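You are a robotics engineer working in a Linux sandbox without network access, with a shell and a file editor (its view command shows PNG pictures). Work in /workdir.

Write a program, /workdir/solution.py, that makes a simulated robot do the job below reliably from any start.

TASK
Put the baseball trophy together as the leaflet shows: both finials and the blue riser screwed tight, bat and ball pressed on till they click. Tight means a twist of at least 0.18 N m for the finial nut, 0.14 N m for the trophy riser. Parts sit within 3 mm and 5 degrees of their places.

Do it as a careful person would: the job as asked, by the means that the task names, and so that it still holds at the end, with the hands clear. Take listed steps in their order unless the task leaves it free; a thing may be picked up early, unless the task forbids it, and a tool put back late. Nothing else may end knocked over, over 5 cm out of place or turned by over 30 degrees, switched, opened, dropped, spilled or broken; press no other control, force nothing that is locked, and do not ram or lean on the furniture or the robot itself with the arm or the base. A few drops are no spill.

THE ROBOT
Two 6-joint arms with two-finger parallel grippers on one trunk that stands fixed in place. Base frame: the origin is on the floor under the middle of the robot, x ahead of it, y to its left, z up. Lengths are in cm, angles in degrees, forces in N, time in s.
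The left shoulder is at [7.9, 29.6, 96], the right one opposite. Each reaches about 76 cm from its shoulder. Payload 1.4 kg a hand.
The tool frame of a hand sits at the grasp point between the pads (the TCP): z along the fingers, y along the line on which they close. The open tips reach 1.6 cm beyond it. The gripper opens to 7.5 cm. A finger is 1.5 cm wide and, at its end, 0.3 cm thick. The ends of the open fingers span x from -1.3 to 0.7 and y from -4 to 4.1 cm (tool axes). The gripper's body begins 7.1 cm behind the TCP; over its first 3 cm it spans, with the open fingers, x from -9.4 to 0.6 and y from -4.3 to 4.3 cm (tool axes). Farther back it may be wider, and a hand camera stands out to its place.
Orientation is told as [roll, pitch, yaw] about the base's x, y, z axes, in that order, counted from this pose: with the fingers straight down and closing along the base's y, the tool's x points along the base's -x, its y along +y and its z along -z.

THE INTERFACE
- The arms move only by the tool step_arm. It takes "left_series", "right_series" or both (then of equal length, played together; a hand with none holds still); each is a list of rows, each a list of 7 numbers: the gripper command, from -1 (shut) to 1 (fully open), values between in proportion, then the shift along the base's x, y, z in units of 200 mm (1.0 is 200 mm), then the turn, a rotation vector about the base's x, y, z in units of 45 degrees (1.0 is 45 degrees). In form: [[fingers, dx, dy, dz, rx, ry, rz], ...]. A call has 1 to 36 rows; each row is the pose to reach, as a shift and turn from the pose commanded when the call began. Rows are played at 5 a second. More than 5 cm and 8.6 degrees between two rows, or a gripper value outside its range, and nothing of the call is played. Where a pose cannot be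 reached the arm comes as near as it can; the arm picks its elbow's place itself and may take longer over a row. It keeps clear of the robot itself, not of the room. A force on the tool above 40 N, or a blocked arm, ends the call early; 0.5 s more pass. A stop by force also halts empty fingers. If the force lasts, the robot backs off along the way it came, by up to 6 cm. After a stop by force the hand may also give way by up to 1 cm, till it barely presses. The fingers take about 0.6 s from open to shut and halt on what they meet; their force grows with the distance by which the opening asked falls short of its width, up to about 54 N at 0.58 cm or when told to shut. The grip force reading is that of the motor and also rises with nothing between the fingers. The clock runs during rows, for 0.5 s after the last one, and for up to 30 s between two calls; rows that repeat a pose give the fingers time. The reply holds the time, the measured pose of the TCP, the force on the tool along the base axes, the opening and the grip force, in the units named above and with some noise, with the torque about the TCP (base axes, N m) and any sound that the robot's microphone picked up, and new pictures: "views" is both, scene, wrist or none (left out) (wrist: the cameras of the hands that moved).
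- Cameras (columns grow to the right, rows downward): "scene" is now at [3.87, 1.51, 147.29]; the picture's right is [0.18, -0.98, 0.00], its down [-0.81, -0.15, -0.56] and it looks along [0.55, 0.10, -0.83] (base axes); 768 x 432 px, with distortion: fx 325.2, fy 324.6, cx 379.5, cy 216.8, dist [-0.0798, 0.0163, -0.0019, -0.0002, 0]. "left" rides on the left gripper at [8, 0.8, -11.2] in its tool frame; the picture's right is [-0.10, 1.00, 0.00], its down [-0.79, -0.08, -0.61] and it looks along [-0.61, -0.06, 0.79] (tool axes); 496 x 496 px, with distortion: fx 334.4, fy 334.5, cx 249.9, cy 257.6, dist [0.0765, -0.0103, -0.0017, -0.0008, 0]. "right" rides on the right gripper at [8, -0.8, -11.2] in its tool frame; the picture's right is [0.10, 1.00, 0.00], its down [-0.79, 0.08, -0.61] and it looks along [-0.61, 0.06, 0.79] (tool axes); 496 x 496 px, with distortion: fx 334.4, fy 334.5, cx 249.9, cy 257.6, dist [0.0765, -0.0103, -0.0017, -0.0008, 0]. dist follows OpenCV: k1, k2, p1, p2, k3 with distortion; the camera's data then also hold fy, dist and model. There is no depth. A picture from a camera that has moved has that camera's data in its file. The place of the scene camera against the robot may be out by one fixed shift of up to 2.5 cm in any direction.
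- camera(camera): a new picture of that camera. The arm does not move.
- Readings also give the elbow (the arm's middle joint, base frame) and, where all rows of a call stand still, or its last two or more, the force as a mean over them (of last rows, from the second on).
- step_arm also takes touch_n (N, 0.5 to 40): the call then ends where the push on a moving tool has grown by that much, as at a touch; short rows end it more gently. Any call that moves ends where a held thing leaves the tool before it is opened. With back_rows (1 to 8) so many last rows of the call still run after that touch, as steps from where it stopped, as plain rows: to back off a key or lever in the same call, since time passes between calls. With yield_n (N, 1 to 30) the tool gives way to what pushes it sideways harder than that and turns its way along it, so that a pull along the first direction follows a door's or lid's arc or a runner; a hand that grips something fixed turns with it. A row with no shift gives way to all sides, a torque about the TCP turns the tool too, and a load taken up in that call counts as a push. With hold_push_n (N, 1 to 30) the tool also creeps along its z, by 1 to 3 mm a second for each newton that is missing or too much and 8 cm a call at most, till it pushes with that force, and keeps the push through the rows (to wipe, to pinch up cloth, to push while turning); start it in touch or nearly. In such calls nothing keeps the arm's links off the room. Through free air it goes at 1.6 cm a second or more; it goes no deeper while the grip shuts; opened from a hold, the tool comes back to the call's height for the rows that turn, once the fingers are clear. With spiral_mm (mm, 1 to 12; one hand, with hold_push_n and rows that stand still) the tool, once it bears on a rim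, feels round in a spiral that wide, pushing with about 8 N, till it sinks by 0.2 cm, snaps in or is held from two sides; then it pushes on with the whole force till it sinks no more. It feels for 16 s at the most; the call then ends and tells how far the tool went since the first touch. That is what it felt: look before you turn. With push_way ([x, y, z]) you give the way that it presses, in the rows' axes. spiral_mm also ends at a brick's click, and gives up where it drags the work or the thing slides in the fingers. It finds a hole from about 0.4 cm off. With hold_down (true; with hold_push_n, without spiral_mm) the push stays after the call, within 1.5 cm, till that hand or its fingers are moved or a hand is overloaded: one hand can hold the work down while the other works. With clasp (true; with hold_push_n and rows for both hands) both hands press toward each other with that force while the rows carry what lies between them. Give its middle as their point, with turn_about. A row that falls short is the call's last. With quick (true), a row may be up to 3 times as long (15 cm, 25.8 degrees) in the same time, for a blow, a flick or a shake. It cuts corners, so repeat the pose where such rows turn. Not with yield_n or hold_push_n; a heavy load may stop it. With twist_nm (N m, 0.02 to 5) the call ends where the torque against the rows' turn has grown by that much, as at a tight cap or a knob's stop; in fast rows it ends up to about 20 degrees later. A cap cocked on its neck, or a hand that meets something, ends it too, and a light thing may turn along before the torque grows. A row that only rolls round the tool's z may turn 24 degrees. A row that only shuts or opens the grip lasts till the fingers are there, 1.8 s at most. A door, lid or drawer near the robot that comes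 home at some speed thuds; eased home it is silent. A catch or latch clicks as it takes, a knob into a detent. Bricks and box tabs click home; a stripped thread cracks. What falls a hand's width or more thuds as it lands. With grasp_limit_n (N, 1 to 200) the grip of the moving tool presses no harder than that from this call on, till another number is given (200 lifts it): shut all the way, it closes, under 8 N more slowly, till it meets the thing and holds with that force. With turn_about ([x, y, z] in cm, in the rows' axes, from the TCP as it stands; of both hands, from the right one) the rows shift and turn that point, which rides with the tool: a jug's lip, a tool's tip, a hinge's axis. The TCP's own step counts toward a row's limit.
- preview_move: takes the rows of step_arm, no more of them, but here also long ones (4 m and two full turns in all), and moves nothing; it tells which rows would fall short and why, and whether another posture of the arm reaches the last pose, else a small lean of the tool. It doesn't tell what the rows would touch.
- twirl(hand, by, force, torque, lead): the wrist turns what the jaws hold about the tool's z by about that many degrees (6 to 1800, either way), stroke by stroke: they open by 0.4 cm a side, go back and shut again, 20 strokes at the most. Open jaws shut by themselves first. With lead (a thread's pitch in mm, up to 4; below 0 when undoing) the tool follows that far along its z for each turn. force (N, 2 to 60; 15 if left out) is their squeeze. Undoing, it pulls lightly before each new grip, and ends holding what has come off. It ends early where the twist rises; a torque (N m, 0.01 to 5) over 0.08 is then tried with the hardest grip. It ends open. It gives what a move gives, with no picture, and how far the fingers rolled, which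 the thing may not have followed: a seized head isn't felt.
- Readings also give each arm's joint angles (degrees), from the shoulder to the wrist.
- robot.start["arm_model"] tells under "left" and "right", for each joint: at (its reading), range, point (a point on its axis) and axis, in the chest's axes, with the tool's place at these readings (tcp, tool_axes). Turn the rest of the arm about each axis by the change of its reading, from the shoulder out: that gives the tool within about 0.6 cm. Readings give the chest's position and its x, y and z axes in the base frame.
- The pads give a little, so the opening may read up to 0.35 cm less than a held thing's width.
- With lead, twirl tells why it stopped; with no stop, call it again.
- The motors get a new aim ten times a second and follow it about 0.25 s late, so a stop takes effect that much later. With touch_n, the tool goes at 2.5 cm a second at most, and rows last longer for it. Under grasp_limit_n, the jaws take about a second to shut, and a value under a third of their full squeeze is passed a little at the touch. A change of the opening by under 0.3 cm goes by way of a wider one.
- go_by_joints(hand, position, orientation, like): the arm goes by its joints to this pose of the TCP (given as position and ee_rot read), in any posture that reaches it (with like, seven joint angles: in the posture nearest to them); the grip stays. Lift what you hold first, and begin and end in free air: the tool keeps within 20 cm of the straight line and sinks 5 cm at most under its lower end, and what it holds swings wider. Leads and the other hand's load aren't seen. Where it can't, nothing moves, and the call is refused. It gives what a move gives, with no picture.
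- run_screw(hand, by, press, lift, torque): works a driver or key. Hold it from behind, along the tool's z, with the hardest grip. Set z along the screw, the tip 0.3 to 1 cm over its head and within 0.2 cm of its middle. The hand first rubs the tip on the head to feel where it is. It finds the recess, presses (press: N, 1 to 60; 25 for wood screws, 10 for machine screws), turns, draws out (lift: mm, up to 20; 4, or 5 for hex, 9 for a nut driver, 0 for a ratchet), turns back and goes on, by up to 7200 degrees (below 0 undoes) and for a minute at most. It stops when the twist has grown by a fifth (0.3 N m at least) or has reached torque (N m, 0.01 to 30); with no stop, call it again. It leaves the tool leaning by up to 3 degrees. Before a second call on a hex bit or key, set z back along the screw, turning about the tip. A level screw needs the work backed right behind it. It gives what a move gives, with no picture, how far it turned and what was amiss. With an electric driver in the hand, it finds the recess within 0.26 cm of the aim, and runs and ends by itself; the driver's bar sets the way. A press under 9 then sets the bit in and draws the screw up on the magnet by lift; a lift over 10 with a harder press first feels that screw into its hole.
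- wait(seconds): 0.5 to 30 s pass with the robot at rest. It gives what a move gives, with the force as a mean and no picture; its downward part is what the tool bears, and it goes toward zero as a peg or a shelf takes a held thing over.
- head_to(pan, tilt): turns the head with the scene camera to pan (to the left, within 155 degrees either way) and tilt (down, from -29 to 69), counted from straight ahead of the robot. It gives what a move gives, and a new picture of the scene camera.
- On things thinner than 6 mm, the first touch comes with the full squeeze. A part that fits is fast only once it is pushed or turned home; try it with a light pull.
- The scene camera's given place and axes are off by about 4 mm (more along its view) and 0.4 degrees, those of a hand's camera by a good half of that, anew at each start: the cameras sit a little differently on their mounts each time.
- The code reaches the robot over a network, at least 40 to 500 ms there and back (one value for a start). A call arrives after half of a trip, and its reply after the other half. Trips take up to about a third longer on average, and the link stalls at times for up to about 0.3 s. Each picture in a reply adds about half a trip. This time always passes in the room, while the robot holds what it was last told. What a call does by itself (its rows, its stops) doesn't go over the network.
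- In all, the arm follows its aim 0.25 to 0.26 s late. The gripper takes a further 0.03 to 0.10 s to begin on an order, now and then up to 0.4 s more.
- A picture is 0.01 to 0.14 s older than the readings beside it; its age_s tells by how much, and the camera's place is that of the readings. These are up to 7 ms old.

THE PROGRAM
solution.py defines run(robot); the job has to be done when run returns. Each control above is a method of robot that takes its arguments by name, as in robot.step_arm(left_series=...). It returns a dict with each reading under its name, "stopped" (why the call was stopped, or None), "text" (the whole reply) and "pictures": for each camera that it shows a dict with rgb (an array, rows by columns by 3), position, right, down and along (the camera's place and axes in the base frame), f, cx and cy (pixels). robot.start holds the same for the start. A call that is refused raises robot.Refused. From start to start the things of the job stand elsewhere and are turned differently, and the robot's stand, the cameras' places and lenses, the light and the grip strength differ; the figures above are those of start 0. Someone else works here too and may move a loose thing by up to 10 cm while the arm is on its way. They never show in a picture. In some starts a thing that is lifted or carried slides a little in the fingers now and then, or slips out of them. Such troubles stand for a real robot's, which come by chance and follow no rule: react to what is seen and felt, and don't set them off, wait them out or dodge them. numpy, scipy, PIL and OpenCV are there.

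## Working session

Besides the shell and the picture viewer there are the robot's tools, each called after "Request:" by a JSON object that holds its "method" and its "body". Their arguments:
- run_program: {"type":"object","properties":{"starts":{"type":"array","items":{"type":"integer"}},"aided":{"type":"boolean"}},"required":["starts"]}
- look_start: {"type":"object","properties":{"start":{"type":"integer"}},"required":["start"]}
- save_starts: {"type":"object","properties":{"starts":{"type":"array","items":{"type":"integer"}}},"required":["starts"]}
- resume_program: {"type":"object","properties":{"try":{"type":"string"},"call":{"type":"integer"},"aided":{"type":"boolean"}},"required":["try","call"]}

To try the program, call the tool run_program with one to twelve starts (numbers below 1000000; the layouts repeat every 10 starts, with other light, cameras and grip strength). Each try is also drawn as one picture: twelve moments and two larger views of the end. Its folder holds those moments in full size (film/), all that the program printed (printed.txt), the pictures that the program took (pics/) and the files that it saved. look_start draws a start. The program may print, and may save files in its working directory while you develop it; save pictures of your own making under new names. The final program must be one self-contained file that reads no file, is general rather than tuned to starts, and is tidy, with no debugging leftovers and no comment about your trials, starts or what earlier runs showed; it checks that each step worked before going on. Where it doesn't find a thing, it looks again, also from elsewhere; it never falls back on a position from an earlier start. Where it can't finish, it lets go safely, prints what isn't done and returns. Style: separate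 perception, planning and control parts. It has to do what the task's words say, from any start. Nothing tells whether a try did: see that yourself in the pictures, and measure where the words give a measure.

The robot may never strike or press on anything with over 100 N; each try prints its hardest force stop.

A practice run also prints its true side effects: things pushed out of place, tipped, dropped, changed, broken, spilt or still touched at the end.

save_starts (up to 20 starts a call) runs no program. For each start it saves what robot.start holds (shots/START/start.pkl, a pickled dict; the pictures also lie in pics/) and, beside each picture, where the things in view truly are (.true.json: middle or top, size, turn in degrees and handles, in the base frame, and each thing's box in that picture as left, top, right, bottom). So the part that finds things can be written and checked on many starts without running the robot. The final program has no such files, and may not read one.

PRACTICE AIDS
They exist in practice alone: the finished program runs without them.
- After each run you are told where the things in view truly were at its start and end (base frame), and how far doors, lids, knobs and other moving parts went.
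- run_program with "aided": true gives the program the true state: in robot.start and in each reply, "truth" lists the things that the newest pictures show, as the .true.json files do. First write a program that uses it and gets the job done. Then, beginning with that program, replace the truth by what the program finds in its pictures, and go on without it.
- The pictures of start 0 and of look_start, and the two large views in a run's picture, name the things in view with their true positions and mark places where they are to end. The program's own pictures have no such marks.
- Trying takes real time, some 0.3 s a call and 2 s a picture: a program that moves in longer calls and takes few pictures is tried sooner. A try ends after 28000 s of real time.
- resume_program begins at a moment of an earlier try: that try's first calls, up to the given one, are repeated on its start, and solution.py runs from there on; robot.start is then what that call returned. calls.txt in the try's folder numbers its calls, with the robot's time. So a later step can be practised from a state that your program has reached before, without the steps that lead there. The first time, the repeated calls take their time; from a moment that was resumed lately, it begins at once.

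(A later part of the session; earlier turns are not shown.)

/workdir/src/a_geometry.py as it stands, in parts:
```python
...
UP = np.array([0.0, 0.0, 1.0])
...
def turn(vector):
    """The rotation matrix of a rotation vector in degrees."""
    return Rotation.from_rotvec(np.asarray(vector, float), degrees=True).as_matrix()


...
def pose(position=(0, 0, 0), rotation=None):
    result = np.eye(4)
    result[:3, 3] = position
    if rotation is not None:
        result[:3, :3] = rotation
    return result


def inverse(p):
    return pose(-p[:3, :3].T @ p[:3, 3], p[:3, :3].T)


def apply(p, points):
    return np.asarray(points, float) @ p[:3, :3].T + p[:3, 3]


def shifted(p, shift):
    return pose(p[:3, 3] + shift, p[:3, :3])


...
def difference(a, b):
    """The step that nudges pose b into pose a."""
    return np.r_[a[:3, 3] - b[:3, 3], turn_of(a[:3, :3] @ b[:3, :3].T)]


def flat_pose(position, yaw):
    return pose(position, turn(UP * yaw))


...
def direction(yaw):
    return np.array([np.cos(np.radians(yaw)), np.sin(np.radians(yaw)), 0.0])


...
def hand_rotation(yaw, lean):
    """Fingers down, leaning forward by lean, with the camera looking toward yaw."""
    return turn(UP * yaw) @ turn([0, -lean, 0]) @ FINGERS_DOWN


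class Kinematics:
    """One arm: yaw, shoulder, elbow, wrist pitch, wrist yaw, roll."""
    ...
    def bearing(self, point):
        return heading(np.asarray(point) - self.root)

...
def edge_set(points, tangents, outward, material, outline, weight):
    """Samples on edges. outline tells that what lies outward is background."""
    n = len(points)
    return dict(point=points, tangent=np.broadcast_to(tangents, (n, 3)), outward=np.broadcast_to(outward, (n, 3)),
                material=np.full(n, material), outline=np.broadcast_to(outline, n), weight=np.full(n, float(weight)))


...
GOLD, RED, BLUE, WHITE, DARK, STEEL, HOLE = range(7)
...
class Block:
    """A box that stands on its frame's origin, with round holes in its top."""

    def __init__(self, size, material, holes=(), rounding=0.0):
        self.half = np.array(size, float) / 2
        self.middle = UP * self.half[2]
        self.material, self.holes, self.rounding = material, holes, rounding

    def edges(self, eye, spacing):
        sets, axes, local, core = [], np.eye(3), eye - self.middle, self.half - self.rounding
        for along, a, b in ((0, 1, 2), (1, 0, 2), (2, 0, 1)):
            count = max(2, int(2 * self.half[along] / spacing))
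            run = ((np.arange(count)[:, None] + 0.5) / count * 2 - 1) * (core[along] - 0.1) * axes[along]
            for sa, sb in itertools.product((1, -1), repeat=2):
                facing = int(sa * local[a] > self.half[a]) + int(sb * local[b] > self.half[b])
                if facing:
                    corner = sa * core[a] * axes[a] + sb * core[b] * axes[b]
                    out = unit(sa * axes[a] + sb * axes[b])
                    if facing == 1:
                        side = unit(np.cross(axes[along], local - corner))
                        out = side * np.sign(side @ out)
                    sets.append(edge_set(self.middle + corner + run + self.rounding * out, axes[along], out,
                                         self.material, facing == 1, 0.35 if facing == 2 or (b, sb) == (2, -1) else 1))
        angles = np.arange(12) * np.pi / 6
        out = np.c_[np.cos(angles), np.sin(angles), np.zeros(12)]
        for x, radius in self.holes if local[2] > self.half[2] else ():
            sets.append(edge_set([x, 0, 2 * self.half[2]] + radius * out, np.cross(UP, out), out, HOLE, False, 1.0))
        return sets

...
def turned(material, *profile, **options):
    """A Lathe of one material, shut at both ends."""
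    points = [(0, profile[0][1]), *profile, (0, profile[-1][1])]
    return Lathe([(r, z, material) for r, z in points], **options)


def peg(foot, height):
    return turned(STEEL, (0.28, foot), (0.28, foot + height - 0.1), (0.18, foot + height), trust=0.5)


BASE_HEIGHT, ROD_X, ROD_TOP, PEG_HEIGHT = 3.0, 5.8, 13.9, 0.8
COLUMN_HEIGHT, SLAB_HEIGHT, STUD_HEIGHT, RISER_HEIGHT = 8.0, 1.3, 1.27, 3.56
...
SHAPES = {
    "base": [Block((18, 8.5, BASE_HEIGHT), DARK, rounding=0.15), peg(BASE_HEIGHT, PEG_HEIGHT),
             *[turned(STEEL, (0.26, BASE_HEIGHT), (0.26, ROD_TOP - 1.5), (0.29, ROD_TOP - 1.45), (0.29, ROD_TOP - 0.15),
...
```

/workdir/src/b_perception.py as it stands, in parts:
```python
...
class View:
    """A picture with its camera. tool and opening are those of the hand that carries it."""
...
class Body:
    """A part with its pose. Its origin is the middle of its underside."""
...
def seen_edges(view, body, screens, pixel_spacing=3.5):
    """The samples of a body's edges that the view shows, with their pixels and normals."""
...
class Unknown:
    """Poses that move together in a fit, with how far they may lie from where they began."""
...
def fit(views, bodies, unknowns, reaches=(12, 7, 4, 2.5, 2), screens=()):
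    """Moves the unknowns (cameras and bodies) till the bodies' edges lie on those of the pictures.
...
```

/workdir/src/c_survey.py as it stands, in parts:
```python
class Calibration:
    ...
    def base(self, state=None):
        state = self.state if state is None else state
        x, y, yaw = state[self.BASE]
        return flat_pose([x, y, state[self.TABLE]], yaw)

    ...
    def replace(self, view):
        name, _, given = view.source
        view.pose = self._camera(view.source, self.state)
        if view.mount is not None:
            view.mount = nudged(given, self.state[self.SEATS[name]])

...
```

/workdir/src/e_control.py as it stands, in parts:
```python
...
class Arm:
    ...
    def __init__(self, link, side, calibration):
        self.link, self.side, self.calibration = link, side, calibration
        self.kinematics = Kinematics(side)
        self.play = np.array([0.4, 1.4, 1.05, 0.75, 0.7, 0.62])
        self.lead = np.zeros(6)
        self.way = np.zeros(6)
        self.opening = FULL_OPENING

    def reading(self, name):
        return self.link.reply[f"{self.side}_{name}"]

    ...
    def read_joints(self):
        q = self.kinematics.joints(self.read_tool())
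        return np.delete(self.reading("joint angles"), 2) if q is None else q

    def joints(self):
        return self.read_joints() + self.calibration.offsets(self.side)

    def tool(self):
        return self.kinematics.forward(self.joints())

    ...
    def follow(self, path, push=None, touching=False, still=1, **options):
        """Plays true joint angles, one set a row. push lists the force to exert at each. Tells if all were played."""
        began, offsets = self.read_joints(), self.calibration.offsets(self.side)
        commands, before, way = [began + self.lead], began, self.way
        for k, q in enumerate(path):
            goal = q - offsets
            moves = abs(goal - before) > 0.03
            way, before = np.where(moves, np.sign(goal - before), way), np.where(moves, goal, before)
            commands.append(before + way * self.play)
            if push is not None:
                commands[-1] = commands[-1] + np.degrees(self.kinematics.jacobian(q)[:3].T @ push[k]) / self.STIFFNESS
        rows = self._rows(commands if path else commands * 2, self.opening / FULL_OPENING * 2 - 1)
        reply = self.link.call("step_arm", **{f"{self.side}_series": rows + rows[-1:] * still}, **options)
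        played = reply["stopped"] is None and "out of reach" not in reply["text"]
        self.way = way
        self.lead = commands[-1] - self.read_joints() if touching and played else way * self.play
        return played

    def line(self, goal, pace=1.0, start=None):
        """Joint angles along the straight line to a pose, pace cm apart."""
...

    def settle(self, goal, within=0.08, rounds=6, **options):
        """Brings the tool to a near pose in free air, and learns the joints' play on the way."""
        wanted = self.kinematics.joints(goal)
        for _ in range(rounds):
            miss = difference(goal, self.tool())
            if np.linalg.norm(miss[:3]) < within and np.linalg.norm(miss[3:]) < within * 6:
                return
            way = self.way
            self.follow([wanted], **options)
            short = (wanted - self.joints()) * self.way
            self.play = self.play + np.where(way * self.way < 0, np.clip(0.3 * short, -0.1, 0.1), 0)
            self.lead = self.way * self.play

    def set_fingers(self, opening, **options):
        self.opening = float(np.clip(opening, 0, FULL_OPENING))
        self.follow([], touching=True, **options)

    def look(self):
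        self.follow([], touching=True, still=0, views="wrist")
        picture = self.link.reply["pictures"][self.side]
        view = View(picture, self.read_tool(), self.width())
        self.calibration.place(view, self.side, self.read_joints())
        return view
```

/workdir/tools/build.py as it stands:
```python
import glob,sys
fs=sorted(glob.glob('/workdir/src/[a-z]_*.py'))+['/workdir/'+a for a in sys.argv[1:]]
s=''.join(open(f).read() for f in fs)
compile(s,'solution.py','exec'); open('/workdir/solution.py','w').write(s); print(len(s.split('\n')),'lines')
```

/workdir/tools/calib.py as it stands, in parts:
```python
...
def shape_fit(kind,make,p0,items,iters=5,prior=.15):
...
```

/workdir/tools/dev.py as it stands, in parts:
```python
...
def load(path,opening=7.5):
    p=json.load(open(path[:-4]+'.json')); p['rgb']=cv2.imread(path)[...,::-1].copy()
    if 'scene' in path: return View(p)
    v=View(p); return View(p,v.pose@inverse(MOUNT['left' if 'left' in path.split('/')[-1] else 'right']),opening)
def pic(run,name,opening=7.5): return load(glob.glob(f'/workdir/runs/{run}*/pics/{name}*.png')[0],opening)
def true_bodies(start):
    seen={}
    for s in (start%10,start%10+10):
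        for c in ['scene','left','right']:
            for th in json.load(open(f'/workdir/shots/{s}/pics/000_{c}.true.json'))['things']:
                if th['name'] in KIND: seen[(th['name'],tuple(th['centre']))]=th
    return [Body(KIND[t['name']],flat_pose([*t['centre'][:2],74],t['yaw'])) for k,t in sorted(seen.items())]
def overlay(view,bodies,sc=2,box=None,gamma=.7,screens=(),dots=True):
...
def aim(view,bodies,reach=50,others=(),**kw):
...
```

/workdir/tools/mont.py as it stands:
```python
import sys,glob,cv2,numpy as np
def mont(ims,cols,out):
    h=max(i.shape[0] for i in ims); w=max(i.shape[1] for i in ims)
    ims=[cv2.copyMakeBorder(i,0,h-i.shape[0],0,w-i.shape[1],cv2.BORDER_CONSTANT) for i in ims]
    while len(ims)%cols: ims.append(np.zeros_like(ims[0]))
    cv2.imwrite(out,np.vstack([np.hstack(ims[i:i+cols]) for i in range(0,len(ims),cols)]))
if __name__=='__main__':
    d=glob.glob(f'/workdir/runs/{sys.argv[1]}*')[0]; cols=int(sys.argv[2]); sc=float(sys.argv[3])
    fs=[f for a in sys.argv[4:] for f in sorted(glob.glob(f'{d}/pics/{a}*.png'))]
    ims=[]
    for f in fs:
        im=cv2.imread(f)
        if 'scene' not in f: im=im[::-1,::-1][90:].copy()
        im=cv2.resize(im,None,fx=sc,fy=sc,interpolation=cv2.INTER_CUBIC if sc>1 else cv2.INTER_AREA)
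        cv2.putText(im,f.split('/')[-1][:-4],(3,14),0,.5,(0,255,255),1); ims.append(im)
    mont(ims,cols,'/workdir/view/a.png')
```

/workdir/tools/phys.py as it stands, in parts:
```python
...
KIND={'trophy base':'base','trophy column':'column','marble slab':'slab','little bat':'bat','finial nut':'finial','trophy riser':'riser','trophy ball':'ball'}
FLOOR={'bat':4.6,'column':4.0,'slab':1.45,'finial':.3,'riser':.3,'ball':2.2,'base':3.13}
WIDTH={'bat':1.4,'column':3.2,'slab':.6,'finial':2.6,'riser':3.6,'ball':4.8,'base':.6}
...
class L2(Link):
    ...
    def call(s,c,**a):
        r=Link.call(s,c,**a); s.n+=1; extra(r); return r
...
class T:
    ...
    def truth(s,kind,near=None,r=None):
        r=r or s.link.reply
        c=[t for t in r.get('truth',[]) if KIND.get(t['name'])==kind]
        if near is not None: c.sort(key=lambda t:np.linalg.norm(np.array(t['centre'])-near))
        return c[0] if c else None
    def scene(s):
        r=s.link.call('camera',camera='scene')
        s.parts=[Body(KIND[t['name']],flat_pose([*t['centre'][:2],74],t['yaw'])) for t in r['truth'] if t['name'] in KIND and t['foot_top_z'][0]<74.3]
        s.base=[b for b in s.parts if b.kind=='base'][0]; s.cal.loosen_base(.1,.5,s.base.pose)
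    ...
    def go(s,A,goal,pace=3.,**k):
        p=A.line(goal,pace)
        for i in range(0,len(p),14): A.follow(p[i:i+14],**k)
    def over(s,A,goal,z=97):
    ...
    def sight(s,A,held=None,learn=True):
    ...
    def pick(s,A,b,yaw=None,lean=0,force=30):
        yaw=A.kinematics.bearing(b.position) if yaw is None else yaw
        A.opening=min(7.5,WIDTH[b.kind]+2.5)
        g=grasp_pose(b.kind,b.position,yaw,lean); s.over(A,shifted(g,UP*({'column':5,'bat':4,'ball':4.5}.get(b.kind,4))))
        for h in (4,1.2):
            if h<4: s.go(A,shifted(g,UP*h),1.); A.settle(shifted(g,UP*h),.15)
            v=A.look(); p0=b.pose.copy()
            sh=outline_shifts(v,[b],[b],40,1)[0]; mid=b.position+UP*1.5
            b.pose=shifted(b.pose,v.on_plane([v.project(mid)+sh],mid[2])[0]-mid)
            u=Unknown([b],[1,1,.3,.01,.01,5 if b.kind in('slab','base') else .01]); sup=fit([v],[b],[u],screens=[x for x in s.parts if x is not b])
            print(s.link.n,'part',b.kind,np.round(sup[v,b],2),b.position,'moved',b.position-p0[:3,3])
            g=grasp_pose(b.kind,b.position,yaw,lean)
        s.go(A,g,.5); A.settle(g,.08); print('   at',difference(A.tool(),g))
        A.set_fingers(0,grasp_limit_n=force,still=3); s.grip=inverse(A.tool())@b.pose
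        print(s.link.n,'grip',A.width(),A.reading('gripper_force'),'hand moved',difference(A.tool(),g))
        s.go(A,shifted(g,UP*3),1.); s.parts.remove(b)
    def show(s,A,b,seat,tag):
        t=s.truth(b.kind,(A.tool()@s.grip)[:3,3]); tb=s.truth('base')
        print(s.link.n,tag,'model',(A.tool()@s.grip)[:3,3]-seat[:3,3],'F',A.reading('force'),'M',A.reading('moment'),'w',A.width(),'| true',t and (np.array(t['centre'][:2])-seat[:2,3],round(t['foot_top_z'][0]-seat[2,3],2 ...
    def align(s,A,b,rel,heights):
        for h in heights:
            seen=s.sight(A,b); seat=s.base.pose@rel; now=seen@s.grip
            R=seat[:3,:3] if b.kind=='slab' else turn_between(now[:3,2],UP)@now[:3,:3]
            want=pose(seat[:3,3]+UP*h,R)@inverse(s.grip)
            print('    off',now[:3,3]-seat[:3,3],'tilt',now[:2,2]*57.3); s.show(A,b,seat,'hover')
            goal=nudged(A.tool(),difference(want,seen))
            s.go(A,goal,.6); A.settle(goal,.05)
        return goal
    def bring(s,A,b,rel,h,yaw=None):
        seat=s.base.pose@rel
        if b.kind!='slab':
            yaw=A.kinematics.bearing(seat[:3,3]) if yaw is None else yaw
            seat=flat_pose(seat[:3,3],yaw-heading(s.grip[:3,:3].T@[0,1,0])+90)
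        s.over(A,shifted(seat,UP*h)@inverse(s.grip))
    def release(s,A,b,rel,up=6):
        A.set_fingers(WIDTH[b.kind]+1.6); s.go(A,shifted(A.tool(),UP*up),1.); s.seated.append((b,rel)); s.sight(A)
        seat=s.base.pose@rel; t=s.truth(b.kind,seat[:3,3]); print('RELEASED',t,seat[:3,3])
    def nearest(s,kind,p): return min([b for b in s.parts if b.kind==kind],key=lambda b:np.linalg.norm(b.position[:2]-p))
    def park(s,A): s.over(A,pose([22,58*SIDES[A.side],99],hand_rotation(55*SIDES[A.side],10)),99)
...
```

Request:
{"method": "run_program", "body": {"starts": [5], "aided": true}}

```text
start 5: the program ran to its end; ended at 108 s after 82 calls; force stops 0; side effects: none; picture: runs/012_start5/film.png
truly, at the start (base frame, cm): trophy base middle [37.2, -7.6, 81.0], turned -136.0 degrees; trophy column middle [34.2, 4.1, 78.0], turned -110.0 degrees; trophy column middle [50.0, 2.2, 78.0], turned -32.0 degrees; marble slab middle [60.3, 19.0, 75.3], turned 67.0 degrees; little bat middle [44.5, 4.8, 77.6], turned 21.0 degrees; finial nut middle [44.8, -18.3, 75.7], turned 73.0 degrees; finial nut middle [30.3, -22.6, 75.7], turned 17.0 degrees; trophy riser middle [34.0, -37.7, 76.2], turned 45.0 degrees; trophy ball middle [46.2, -28.9, 76.9], turned -175.0 degrees
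truly, at the end (base frame, cm): trophy base middle [37.2, -7.6, 81.0], turned -136.0 degrees; trophy column middle [34.2, 4.1, 78.0], turned -110.0 degrees; trophy column middle [50.0, 2.2, 78.0], turned -32.0 degrees; marble slab middle [60.3, 19.0, 75.3], turned 67.0 degrees; little bat middle [44.5, 4.8, 77.6], turned 21.0 degrees; finial nut middle [44.8, -18.3, 75.7], turned 73.0 degrees; finial nut middle [30.3, -22.6, 75.7], turned 17.0 degrees; trophy riser middle [34.0, -37.7, 76.2], turned 45.0 degrees; trophy ball middle [46.2, -28.9, 76.9], turned -175.0 degrees; brown carton right bottom flap middle [41.2, 67.0, 74.4], turned to -0.0 degrees (shut 90.0, open 0.0); brown carton back bottom flap middle [41.0, 70.5, 75.1], turned to 0.0 degrees (shut 90.0, open 0.0); brown carton right wall middle [50.2, 66.5, 74.4], turned to 2.0 degrees (shut 90.0, open 0.0); brown carton back wall middle [50.4, 70.0, 75.1], turned to 178.0 degrees (shut 90.0, open 0.0); leaflet middle [75.3, -13.2, 87.3], turned -89.0 degrees; red tape gun middle [53.3, 43.7, 76.9], turned 7.0 degrees; brown carton right top flap middle [59.2, 66.0, 74.4], turned to -0.0 degrees (shut 90.0, open 0.0)
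truly, parts that move: brown carton right bottom flap turns from 90 (shut) to 0 (open) degrees: -0 at the start, -0 to -0 on the way, -0 at the end; brown carton back bottom flap turns from 90 (shut) to 0 (open) degrees: 0 at the start, 0 to 0 on the way, 0 at the end; brown carton right wall turns from 90 (shut) to 0 (open) degrees: 2 at the start, 2 to 2 on the way, 2 at the end; brown carton back wall turns from 90 (shut) to 0 (open) degrees: 178 at the start, 178 to 178 on the way, 178 at the end; brown carton right top flap turns from 90 (shut) to 0 (open) degrees: -0 at the start, -0 to -0 on the way, -0 at the end
     >> taken
```

```bash
cd /workdir && cat > tools/plot.py <<'E'
import cv2,numpy as np
def plot(series,title='',size=(330,480),line=True):
    im=np.full((*size,3),255,np.uint8)
    X=np.concatenate([s[0] for s in series]);Y=np.concatenate([s[1] for s in series])
    x0,x1,y0,y1=X.min(),X.max()+1e-9,Y.min(),Y.max()+1e-9
    P=lambda x,y:(int(40+(x-x0)/(x1-x0)*(size[1]-50)),int(size[0]-20-(y-y0)/(y1-y0)*(size[0]-45)))
    for t in np.linspace(0,1,5):
        y=y0+t*(y1-y0); cv2.line(im,P(x0,y),P(x1,y),(230,230,230)); cv2.putText(im,f'{y:.2f}',(0,P(x0,y)[1]),0,.35,(0,0,0))
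        x=x0+t*(x1-x0); cv2.putText(im,f'{x:.1f}',(P(x,y0)[0]-15,size[0]-4),0,.35,(0,0,0))
    for s,c in zip(series,[(200,0,0),(0,0,220),(0,150,0),(0,150,200),(150,0,150),(0,0,0)]):
        pts=[P(a,b) for a,b in zip(*s)]
        if line: cv2.polylines(im,[np.array(pts)],False,c,1,cv2.LINE_AA)
        for p in pts: cv2.circle(im,p,2,c,-1)
    cv2.putText(im,title,(50,14),0,.5,(0,0,0)); return im
E
cat > /tmp/a.py <<'E'
import sys; sys.path.insert(0,'/workdir/tools')
from dev import *
from plot import plot
log=[l for l in pickle.load(open('runs/012_start5/log.pkl','rb')) if l[4]]
fs=sorted(glob.glob('runs/012_start5/pics/*_right.png'))[1:]
print(len(log),len(fs))
K=Kinematics('right'); base=Body('base',flat_pose([37.2,-7.6,74.2],-136)); Q=[]; corr=np.eye(4)
for l,f in zip(log,fs):
    v=load(f); v=View(dict(json.load(open(f[:-4]+'.json')),rgb=v.rgb),l[3],7.5); p0=v.pose.copy(); v.pose=corr@v.pose
    if not Q: aim(v,[base])
    u=Unknown([v],[2,2,2,5,5,5],origin=v.tool()[:3,3]); s=fit([v],[base],[u]); corr=v.pose@inverse(p0)
    Q.append(K.joints(v.tool()))
Q=np.array(Q); c=np.array([l[1] for l in log]); q=np.array([l[2] for l in log]); np.save('/tmp/id.npy',[c,q,Q])
n=np.arange(len(q))
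mont([plot([(n,c[:,j]-q[:,j]),(n[1:],np.diff(q[:,j])),(n,(Q-q)[:,j]-(Q-q)[:,j].mean())],f'joint {j}: blue c-q, red dq, green true-q',(300,750)) for j in range(6)],2,'view/a.png')
E
python3 /tmp/a.py
```

```text
70 70
```

View /workdir/view/a.png

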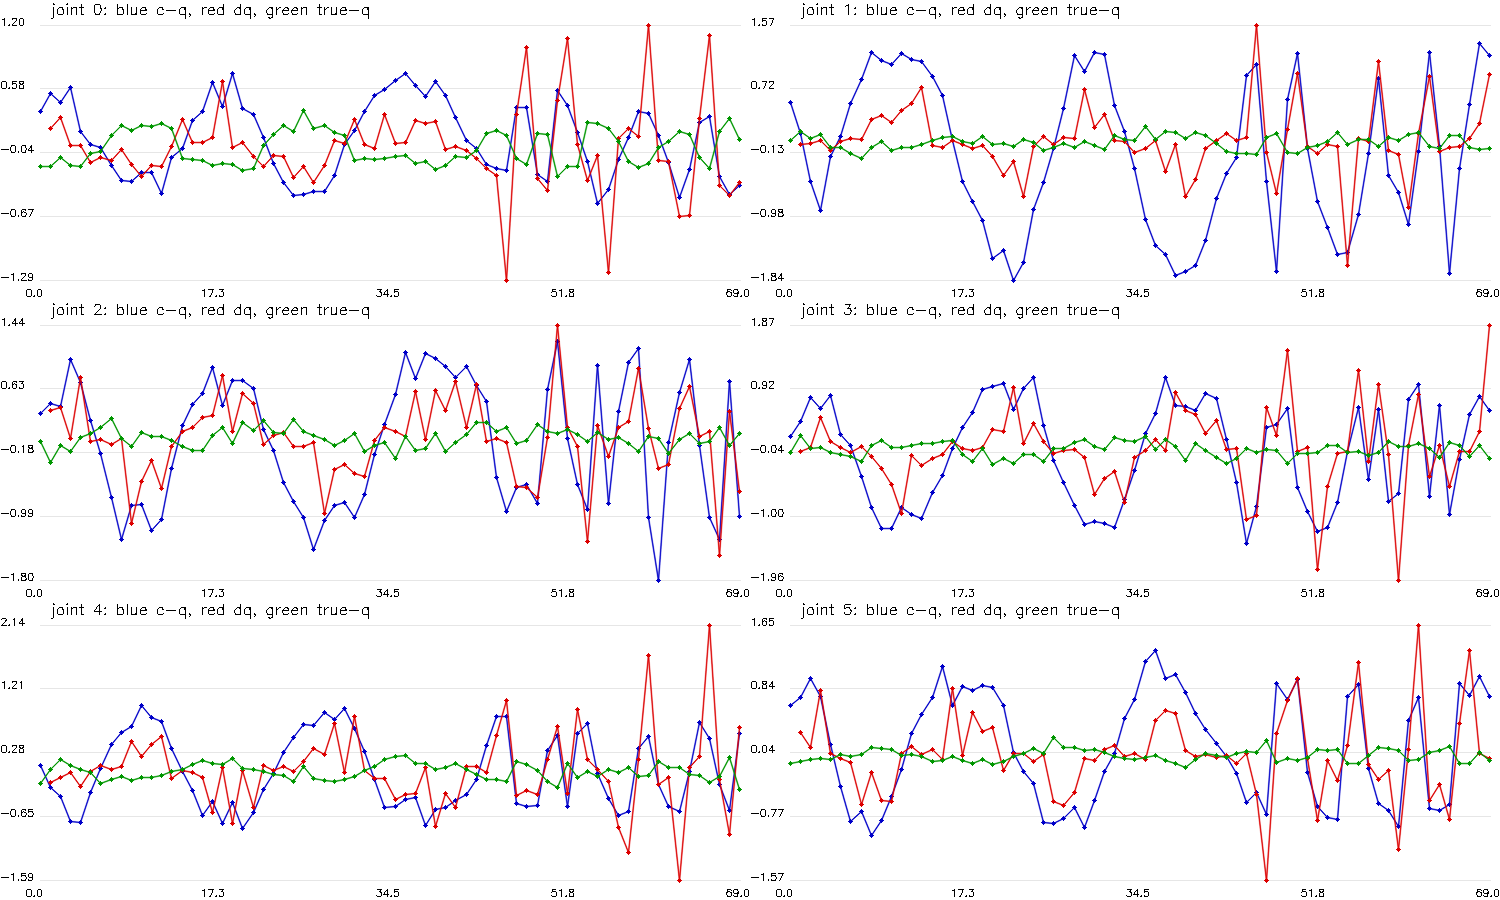

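```bash
cd /workdir && cat > tools/t3.py <<'E'

def run(robot):
    s=T(robot); A=s.arms['right']; A.opening=0
    def show(tag):
        r=s.link.reply; t=s.truth('column',A.tool()[:3,3])
        print(tag,r['clock'],A.reading('position'),A.reading('ee_rot'),'F',A.reading('force'),t and (t['centre'],t['foot_top_z'],t['tilt']),s.truth('base') and (s.truth('base')['centre'],s.truth('base')['yaw']))
    A.look(); show('start')
    still=[[-1,0,0,0,0,0,0]]
    for k in range(2):
        s.link.call('step_arm',right_series=still*3,hold_push_n=8,spiral_mm=8,push_way=[0,0,-1],views='wrist'); show('spiral')
        t=s.truth('column',A.tool()[:3,3])
        if t['foot_top_z'][0]<87: break
    A.look(); show('after')
E
python3 tools/build.py tools/phys.py tools/t3.py
```

```text
926 lines
```

Request:
{"method": "resume_program", "body": {"try": "011_start5", "call": 130, "aided": true}}

```text
start 5: the program ran to its end; ended at 185 s after 3 calls; force stops 0; side effects: trophy column0 is still touched; picture: runs/013_start5/film.png
truly, at the start (base frame, cm): trophy base middle [37.2, -7.6, 81.0], turned -136.0 degrees; trophy column middle [34.2, 4.1, 78.0], turned -110.0 degrees; trophy column middle [50.0, 2.2, 78.0], turned -32.0 degrees; marble slab middle [60.3, 19.0, 75.3], turned 67.0 degrees; little bat middle [44.5, 4.8, 77.6], turned 21.0 degrees; finial nut middle [44.8, -18.3, 75.7], turned 73.0 degrees; finial nut middle [30.3, -22.6, 75.7], turned 17.0 degrees; trophy riser middle [34.0, -37.7, 76.2], turned 45.0 degrees; trophy ball middle [46.2, -28.9, 76.9], turned -175.0 degrees
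truly, at the end (base frame, cm): trophy base middle [37.2, -7.6, 81.0], turned -136.0 degrees; trophy column middle [33.0, -11.6, 83.7], turned -104.0 degrees; trophy column middle [50.0, 2.2, 78.0], turned -32.0 degrees; marble slab middle [60.3, 19.0, 75.3], turned 67.0 degrees; little bat middle [37.2, -7.6, 80.8], turned 21.0 degrees; finial nut middle [44.8, -18.3, 75.7], turned 73.0 degrees; finial nut middle [30.3, -22.6, 75.7], turned 17.0 degrees; trophy riser middle [34.0, -37.7, 76.2], turned 45.0 degrees; trophy ball middle [46.2, -28.9, 76.9], turned -175.0 degrees; brown carton right bottom flap middle [41.2, 67.0, 74.4], turned to -0.0 degrees (shut 90.0, open 0.0); brown carton back bottom flap middle [41.0, 70.5, 75.1], turned to 0.0 degrees (shut 90.0, open 0.0); brown carton right wall middle [50.2, 66.5, 74.4], turned to 2.0 degrees (shut 90.0, open 0.0); brown carton back wall middle [50.4, 70.0, 75.1], turned to 178.0 degrees (shut 90.0, open 0.0); leaflet middle [75.3, -13.2, 87.3], turned -89.0 degrees; red tape gun middle [53.3, 43.7, 76.9], turned 7.0 degrees; brown carton right top flap middle [59.2, 66.0, 74.4], turned to -0.0 degrees (shut 90.0, open 0.0)
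truly, parts that move: brown carton right bottom flap turns from 90 (shut) to 0 (open) degrees: -0 at the start, -0 to -0 on the way, -0 at the end; brown carton back bottom flap turns from 90 (shut) to 0 (open) degrees: 0 at the start, 0 to 0 on the way, 0 at the end; brown carton right wall turns from 90 (shut) to 0 (open) degrees: 2 at the start, 2 to 2 on the way, 2 at the end; brown carton back wall turns from 90 (shut) to 0 (open) degrees: 178 at the start, 178 to 178 on the way, 178 at the end; brown carton right top flap turns from 90 (shut) to 0 (open) degrees: -0 at the start, -0 to -0 on the way, -0 at the end
start 167.9 [32.6, -11.74, 94.01] [2.7, -17.3, 32.1] F [-0.3, 1.7, 5.8] ([32.8, -11.4, 91.9], [87.9, 96.0], 1) ([37.2, -7.6, 81.0], -136.0)
     >> the right tool went since the first touch: [0.19, -0.19, -8.27]
spiral 183.8 [32.77, -11.85, 85.69] [3.5, -17.5, 30.6] F [-0.8, -0.1, 2.6] ([33.0, -11.6, 83.7], [79.6, 87.7], 1) ([37.2, -7.6, 81.0], -136.0)
after 184.7 [32.77, -11.85, 85.69] [3.5, -17.6, 30.6] F [-0.9, 0.1, 2.1] ([33.0, -11.6, 83.7], [79.6, 87.7], 1) ([37.2, -7.6, 81.0], -136.0)
```

```bash
cd /workdir && cat > /tmp/a.py <<'E'
exec(open('/workdir/tools/calib.py').read())
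fs=sorted(glob.glob('runs/011_start5/pics/*_right.png'))
print([f.split('/')[-1][:3] for f in fs])
ims=[]
for n,op in (('013',7.5),('017',7.5),('022',7.5),('091',3.0),('140',4.8),('199',4.8)):
    v=pic('011',n,op); base=Body('base',flat_pose([37.2,-7.6,74.],-136))
    parts=[b for b in true_bodies(5) if b.kind!='base']
    if int(n)>90: [b for b in parts if b.kind=='bat'][0].pose=base.pose@pose([0,0,3.1])
    cols=[b for b in parts if b.kind=='column']
    if int(n)>130: cols[0].pose=base.pose@pose([5.8,0,3.1])
    if int(n)>190: cols[1].pose=base.pose@pose([-5.8,0,3.1])
    print(n,aim(v,[base],others=parts)[0])
    for b in parts:
        u=Unknown([b],[.06,.06,1,.01,.01,.01]); s=fit([v],[b],[u],reaches=(6,4,2.5,2),screens=[base]+[p for p in parts if p is not b])[v,b]
        if s[0]>.6 and s[1]>40: print('   ',b.kind,np.round(s,2),apply(inverse(base.pose),b.position))
    ims.append(overlay(v,[base]+parts,sc=1))
mont(ims,3,'view/a.png')
E
python3 /tmp/a.py
```

```text
['000', '016', '021', '027', '032', '041', '058', '067', '074', '084', '093', '094', '095', '097', '098', '099', '100', '101', '103', '104', '105', '110', '115', '122', '133', '137', '146', '155', '156', '157', '158', '159', '161', '162', '163', '167', '171', '180', '195', '203', '212', '221', '222', '223', '224', '225', '226', '228', '229', '232']Traceback (most recent call last):
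  File "/tmp/a.py", line 6, in <module>
    v=pic('011',n,op); base=Body('base',flat_pose([37.2,-7.6,74.],-136))
  File "<string>", line 12, in pic
IndexError: list index out of range
```

View /workdir/view/a.png

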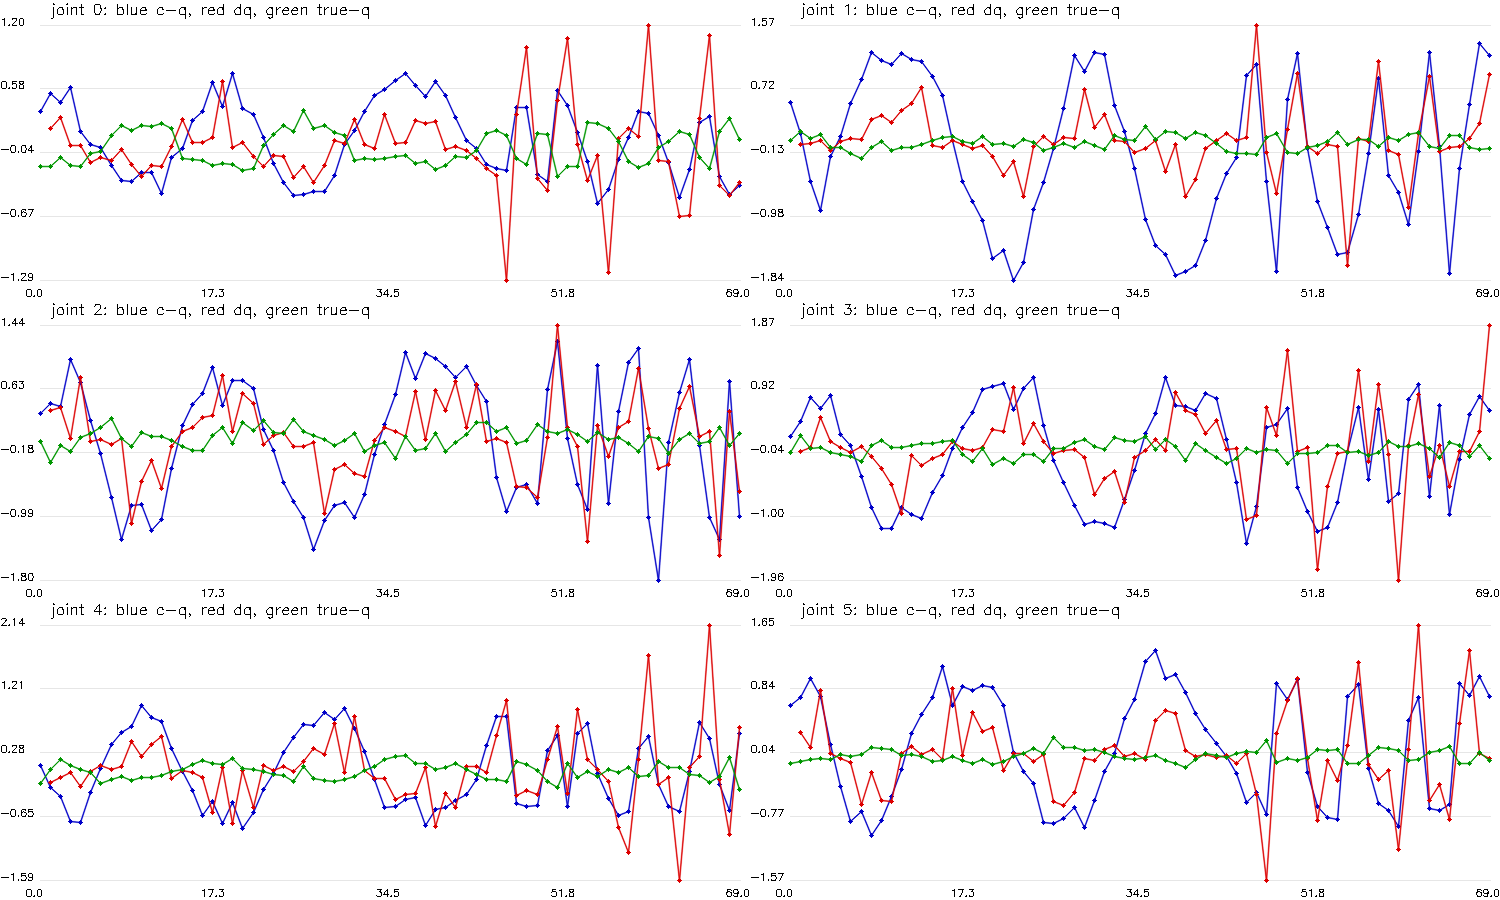

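```bash
cd /workdir && sed -i "s/(('013',7.5),('017',7.5),('022',7.5),('091',3.0),('140',4.8),('199',4.8))/(('016',7.5),('021',7.5),('027',7.5),('110',3.0),('167',4.8),('232',4.8))/; s/int(n)>130/int(n)>160/; s/int(n)>190/int(n)>230/" /tmp/a.py && python3 /tmp/a.py | tail -n +2
```

```text
016 0.9177204857603877
    bat [ 0.94 52.  ] [-13.87  -3.88  -0.09]
    slab [  0.87 135.  ] [-35.09  -3.22  -0.05]
    column [ 0.89 88.  ] [ -6.01 -10.43  -0.16]
    column [ 0.72 78.  ] [-16.03   1.78  -0.08]
021 0.8108107787709923
    bat [ 0.82 44.  ] [-13.9   -3.77  -0.24]
    column [ 0.77 98.  ] [ -6.12 -10.37  -0.32]
027 0.8681983612600556
    bat [ 0.87 58.  ] [-13.88  -3.9   -0.12]
    slab [  0.81 119.  ] [-35.11  -3.19  -0.06]
    ball [ 0.87 61.  ] [ 8.31 21.55 -0.11]
    column [  0.93 110.  ] [ -5.95 -10.5   -0.08]
    column [ 0.88 68.  ] [-16.03   1.81  -0.1 ]
110 0.8723452368553879
    finial [ 0.62 41.  ] [ 1.95 12.97  0.15]
    bat [ 0.82 95.  ] [0.02 0.01 3.16]
    slab [  0.88 133.  ] [-35.09  -3.21  -0.16]
    column [  0.91 126.  ] [ -5.94 -10.5   -0.2 ]
    column [ 0.94 51.  ] [-16.02   1.83  -0.14]
167 0.9222824462505199
    finial [ 0.71 43.  ] [ 1.89 12.9   0.21]
    slab [ 0.92 67.  ] [-35.1   -3.19  -0.49]
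    column [  0.81 149.  ] [ 5.67 -0.    3.34]
    column [ 0.72 85.  ] [-16.03   1.77  -0.22]
232 0.8894595312840731
    slab [  0.62 114.  ] [-35.09  -3.13  -1.15]
    column [  0.73 153.  ] [-5.86  0.    3.29]
```

View /workdir/view/a.png

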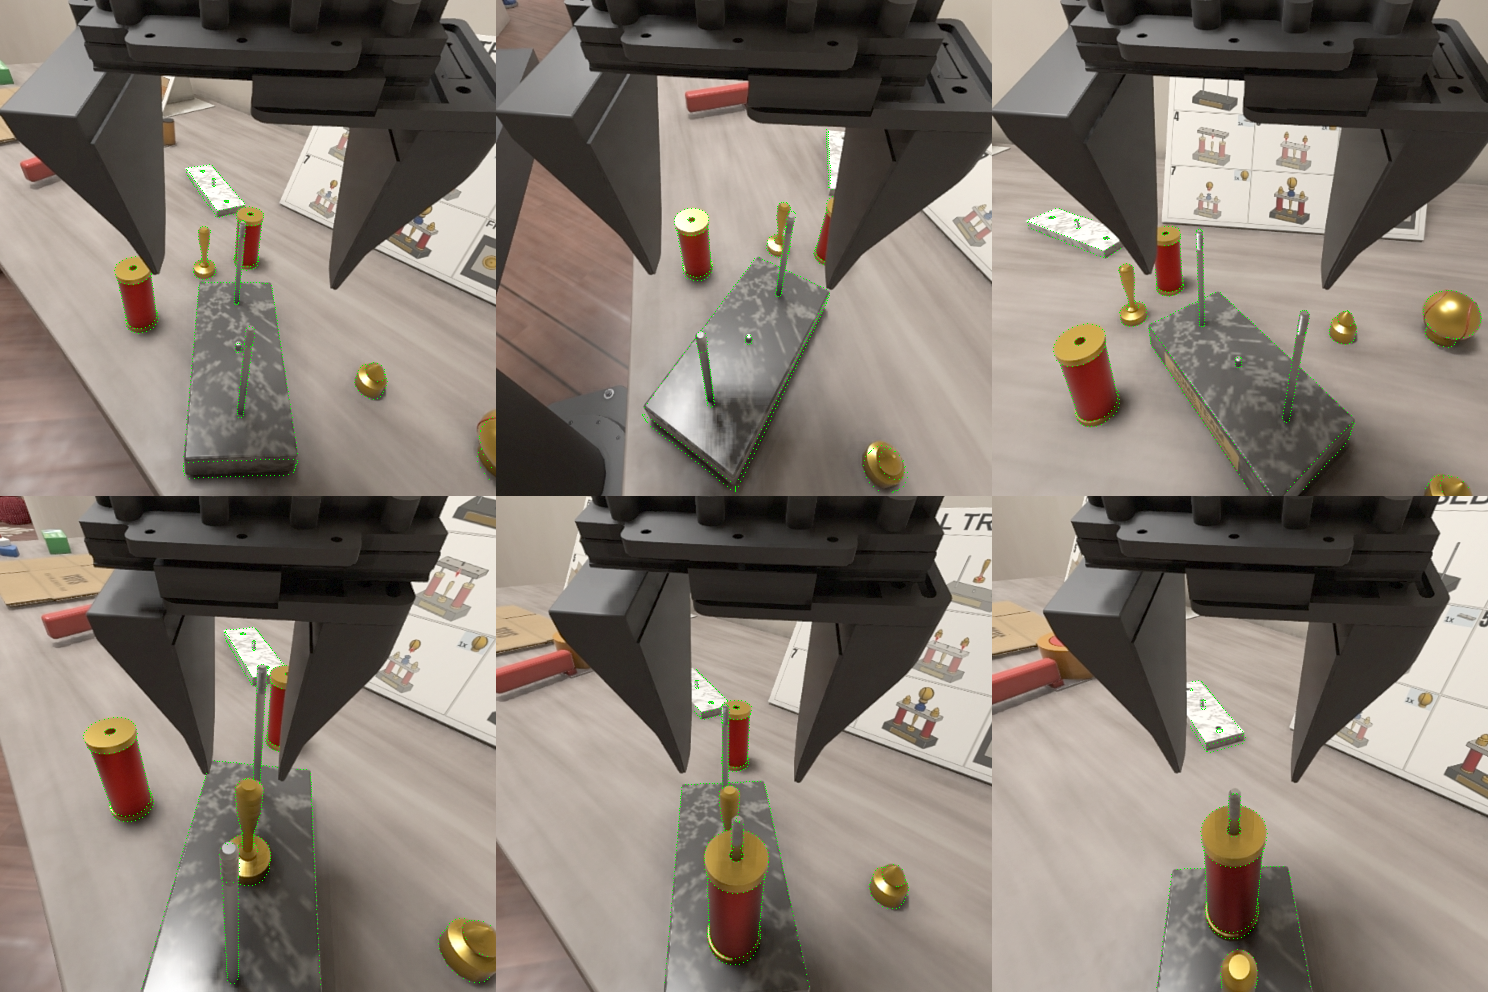

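```bash
cd /workdir && cat > /tmp/a.py <<'E'
exec(open('/workdir/tools/calib.py').read())
def make(p):
    L,W,z0,top,rx,peg_h=p
    b=Block((L,W,3.2-z0),DARK,rounding=.15); b.middle=UP*(z0+b.half[2])
    return [b,peg(3.2,peg_h),*[turned(STEEL,(0.26,3.2),(0.26,top-1.5),(0.29,top-1.45),(0.29,top-0.15),(0.17,top),at=(x,0)) for x in (rx,-rx)]]
items=[]
for run,st,names in (('011',5,['016','021','027']),('012',5,['015','040']),('009_start3',3,None),('009_start18',18,None)):
    fs=[f for f in sorted(glob.glob(f'runs/{run}*/pics/*.png')) if 'scene' not in f and (names is None or f.split('/')[-1][:3] in names)]
    for f in fs[::1 if names else 3]:
        v=load(f); B=true_bodies(st); base=[b for b in B if b.kind=='base'][0]; o=[b for b in B if b is not base]
        try: sc=aim(v,[base],others=o)[0]
        except Exception: continue
        if sc>.75 and len(seen_edges(v,base,[base])['pixel'])>250: items.append((v,base,o))
print(len(items))
shape_fit('base',make,[18,8.5,.1,14.0,5.8,.8],items,iters=4,prior=[.001,.1,.3,.3,.05,.1])
E
python3 /tmp/a.py
```

```text
36
base [18.0, 8.485, 0.151, 13.95, 5.812, 0.736] sup 0.865 36
base [18.0, 8.48, 0.175, 13.919, 5.815, 0.702] sup 0.867 36
base [18.0, 8.478, 0.186, 13.899, 5.817, 0.682] sup 0.868 36
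base [18.0, 8.477, 0.19, 13.888, 5.818, 0.672] sup 0.868 36
  sd [0.001, 0.006, 0.013, 0.011, 0.004, 0.02]
```

```bash
cd /workdir && python3 - <<'E'
s=open('src/a_geometry.py').read()
s=s.replace('''    """A box that stands on its frame's origin, with round holes in its top."""

    def __init__(self, size, material, holes=(), rounding=0.0):
        self.half = np.array(size, float) / 2
        self.middle = UP * self.half[2]''','''    """A box that begins foot above its frame's origin, with round holes in its top."""

    def __init__(self, size, material, foot=0.0, holes=(), rounding=0.0):
        self.half = np.array(size, float) / 2
        self.middle = UP * (foot + self.half[2])''')
s=s.replace("edge_set([x, 0, 2 * self.half[2]] + radius * out,","edge_set(self.middle + [x, 0, self.half[2]] + radius * out,")
s=s.replace("= 3.0, 5.8, 13.9, 0.8","= 3.2, 5.8, 13.9, 0.8")
s=s.replace("Block((18, 8.5, BASE_HEIGHT), DARK, rounding=0.15)","Block((18, 8.5, BASE_HEIGHT - 0.2), DARK, foot=0.2, rounding=0.15)")
open('src/a_geometry.py','w').write(s)
s=open('src/e_control.py').read()
s=s.replace("[0.4, 1.4, 1.05, 0.75, 0.7, 0.62]","[0.35, 1.25, 0.95, 0.72, 0.58, 0.7]")
s=s.replace("""        self.lead = commands[-1] - self.read_joints() if touching and played else way * self.play
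""","""        ended = self.read_joints()
        kept = touching | (abs(ended - began) < 0.15) & (np.ptp(commands, axis=0) < 2 * self.play + 0.5)
        self.lead = np.where(kept & played, commands[-1] - ended, way * self.play)
""")
a=s.index("    def settle("); b=s.index("    def set_fingers")
s=s[:a]+'''    def approach(self, goal, rise=1.5, **options):
        """Comes down to a pose from above with every joint in steady motion, which makes the end repeatable."""
        above = shifted(goal, UP * rise)
        down = np.array([self.kinematics.joints(above), *self.line(goal, 0.5, above)])
        travel = down[-1] - down[0]
        way = np.where(abs(travel) > 0.3, np.sign(travel), [1, 1, 1, 1, 1, 1])
        down -= np.linspace(1, 0, len(down))[:, None] * way * np.maximum(1.1 - abs(travel), 0)
        return self.follow([*self.line(above, 1.5)[:-1], down[0], *down], still=2, **options)

    def settle(self, goal, within=0.12, rounds=3, rise=1.5):
        for _ in range(rounds):
            self.approach(goal, rise)
            print('      settle',difference(self.tool(),goal),self.joints()-self.kinematics.joints(goal))
            if np.linalg.norm(difference(goal, self.tool())[:3]) < within:
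                return

'''+s[b:]
open('src/e_control.py','w').write(s)
s=open('tools/phys.py').read()
s=s.replace("'base':3.13","'base':3.33")
s=s.replace("if h<4: s.go(A,shifted(g,UP*h),1.); A.settle(shifted(g,UP*h),.15)","if h<4: A.approach(shifted(g,UP*h))")
s=s.replace("s.go(A,g,.5); A.settle(g,.08);","A.settle(g);")
s=s.replace("s.go(A,goal,.6); A.settle(goal,.05)","A.approach(goal); print('      appr',difference(A.tool(),goal),A.joints()-A.kinematics.joints(goal))")
s=s.replace("""        t=s.truth(b.kind,(A.tool()@s.grip)[:3,3]); tb=s.truth('base')
""","""        t=s.truth(b.kind,(A.tool()@s.grip)[:3,3]); tb=s.truth('base')
        if tb: true=flat_pose([*tb['centre'][:2],74],tb['yaw'])@inverse(s.base.pose)@seat
""").replace("np.array(t['centre'][:2])-seat[:2,3],round(t['foot_top_z'][0]-seat[2,3],2)","tb and np.array(t['centre'][:2])-true[:2,3],float(round(t['foot_top_z'][0]-seat[2,3],2))")
open('tools/phys.py','w').write(s)
E
cat > tools/t4.py <<'E'

def run(robot):
    s=T(robot); L,A=s.arms['left'],s.arms['right']
    s.go(A,shifted(A.tool(),UP*2)); s.park(A); s.scene()
    for k,p in (('bat',0),('column',5.8),('column',-5.8)): s.seated.append((Body(k,np.eye(4)),pose([p,0,3.2])))
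    for dy,lean,z in ((0,25,97),(30,25,95),(-30,25,95)):
        yaw=L.kinematics.bearing(s.base.position)+dy
        s.over(L,pose(s.base.position*[1,1,0]+UP*z-direction(yaw)*5,hand_rotation(yaw,lean)),z); s.sight(L)
    b=s.nearest('slab',[40,0]); s.pick(L,b,lean=24,yaw=-23,force=50)
    rel=pose([0,0,11.2],turn(UP*180)); s.bring(L,b,rel,5)
    g=s.align(L,b,rel,(3.2,3.0,3.0,3.0)); seat=s.base.pose@rel
    s.sight(L,b); s.show(L,b,seat,'last')
    still=[[-1,0,0,0,0,0,0]]
    s.link.call('step_arm',left_series=still*3,hold_push_n=6,spiral_mm=8,push_way=[0,0,-1],views='wrist'); s.show(L,b,seat,'spiral')
    s.release(L,b,rel,5); s.park(L)
E
python3 tools/build.py tools/phys.py tools/t4.py
```

```text
934 lines
```

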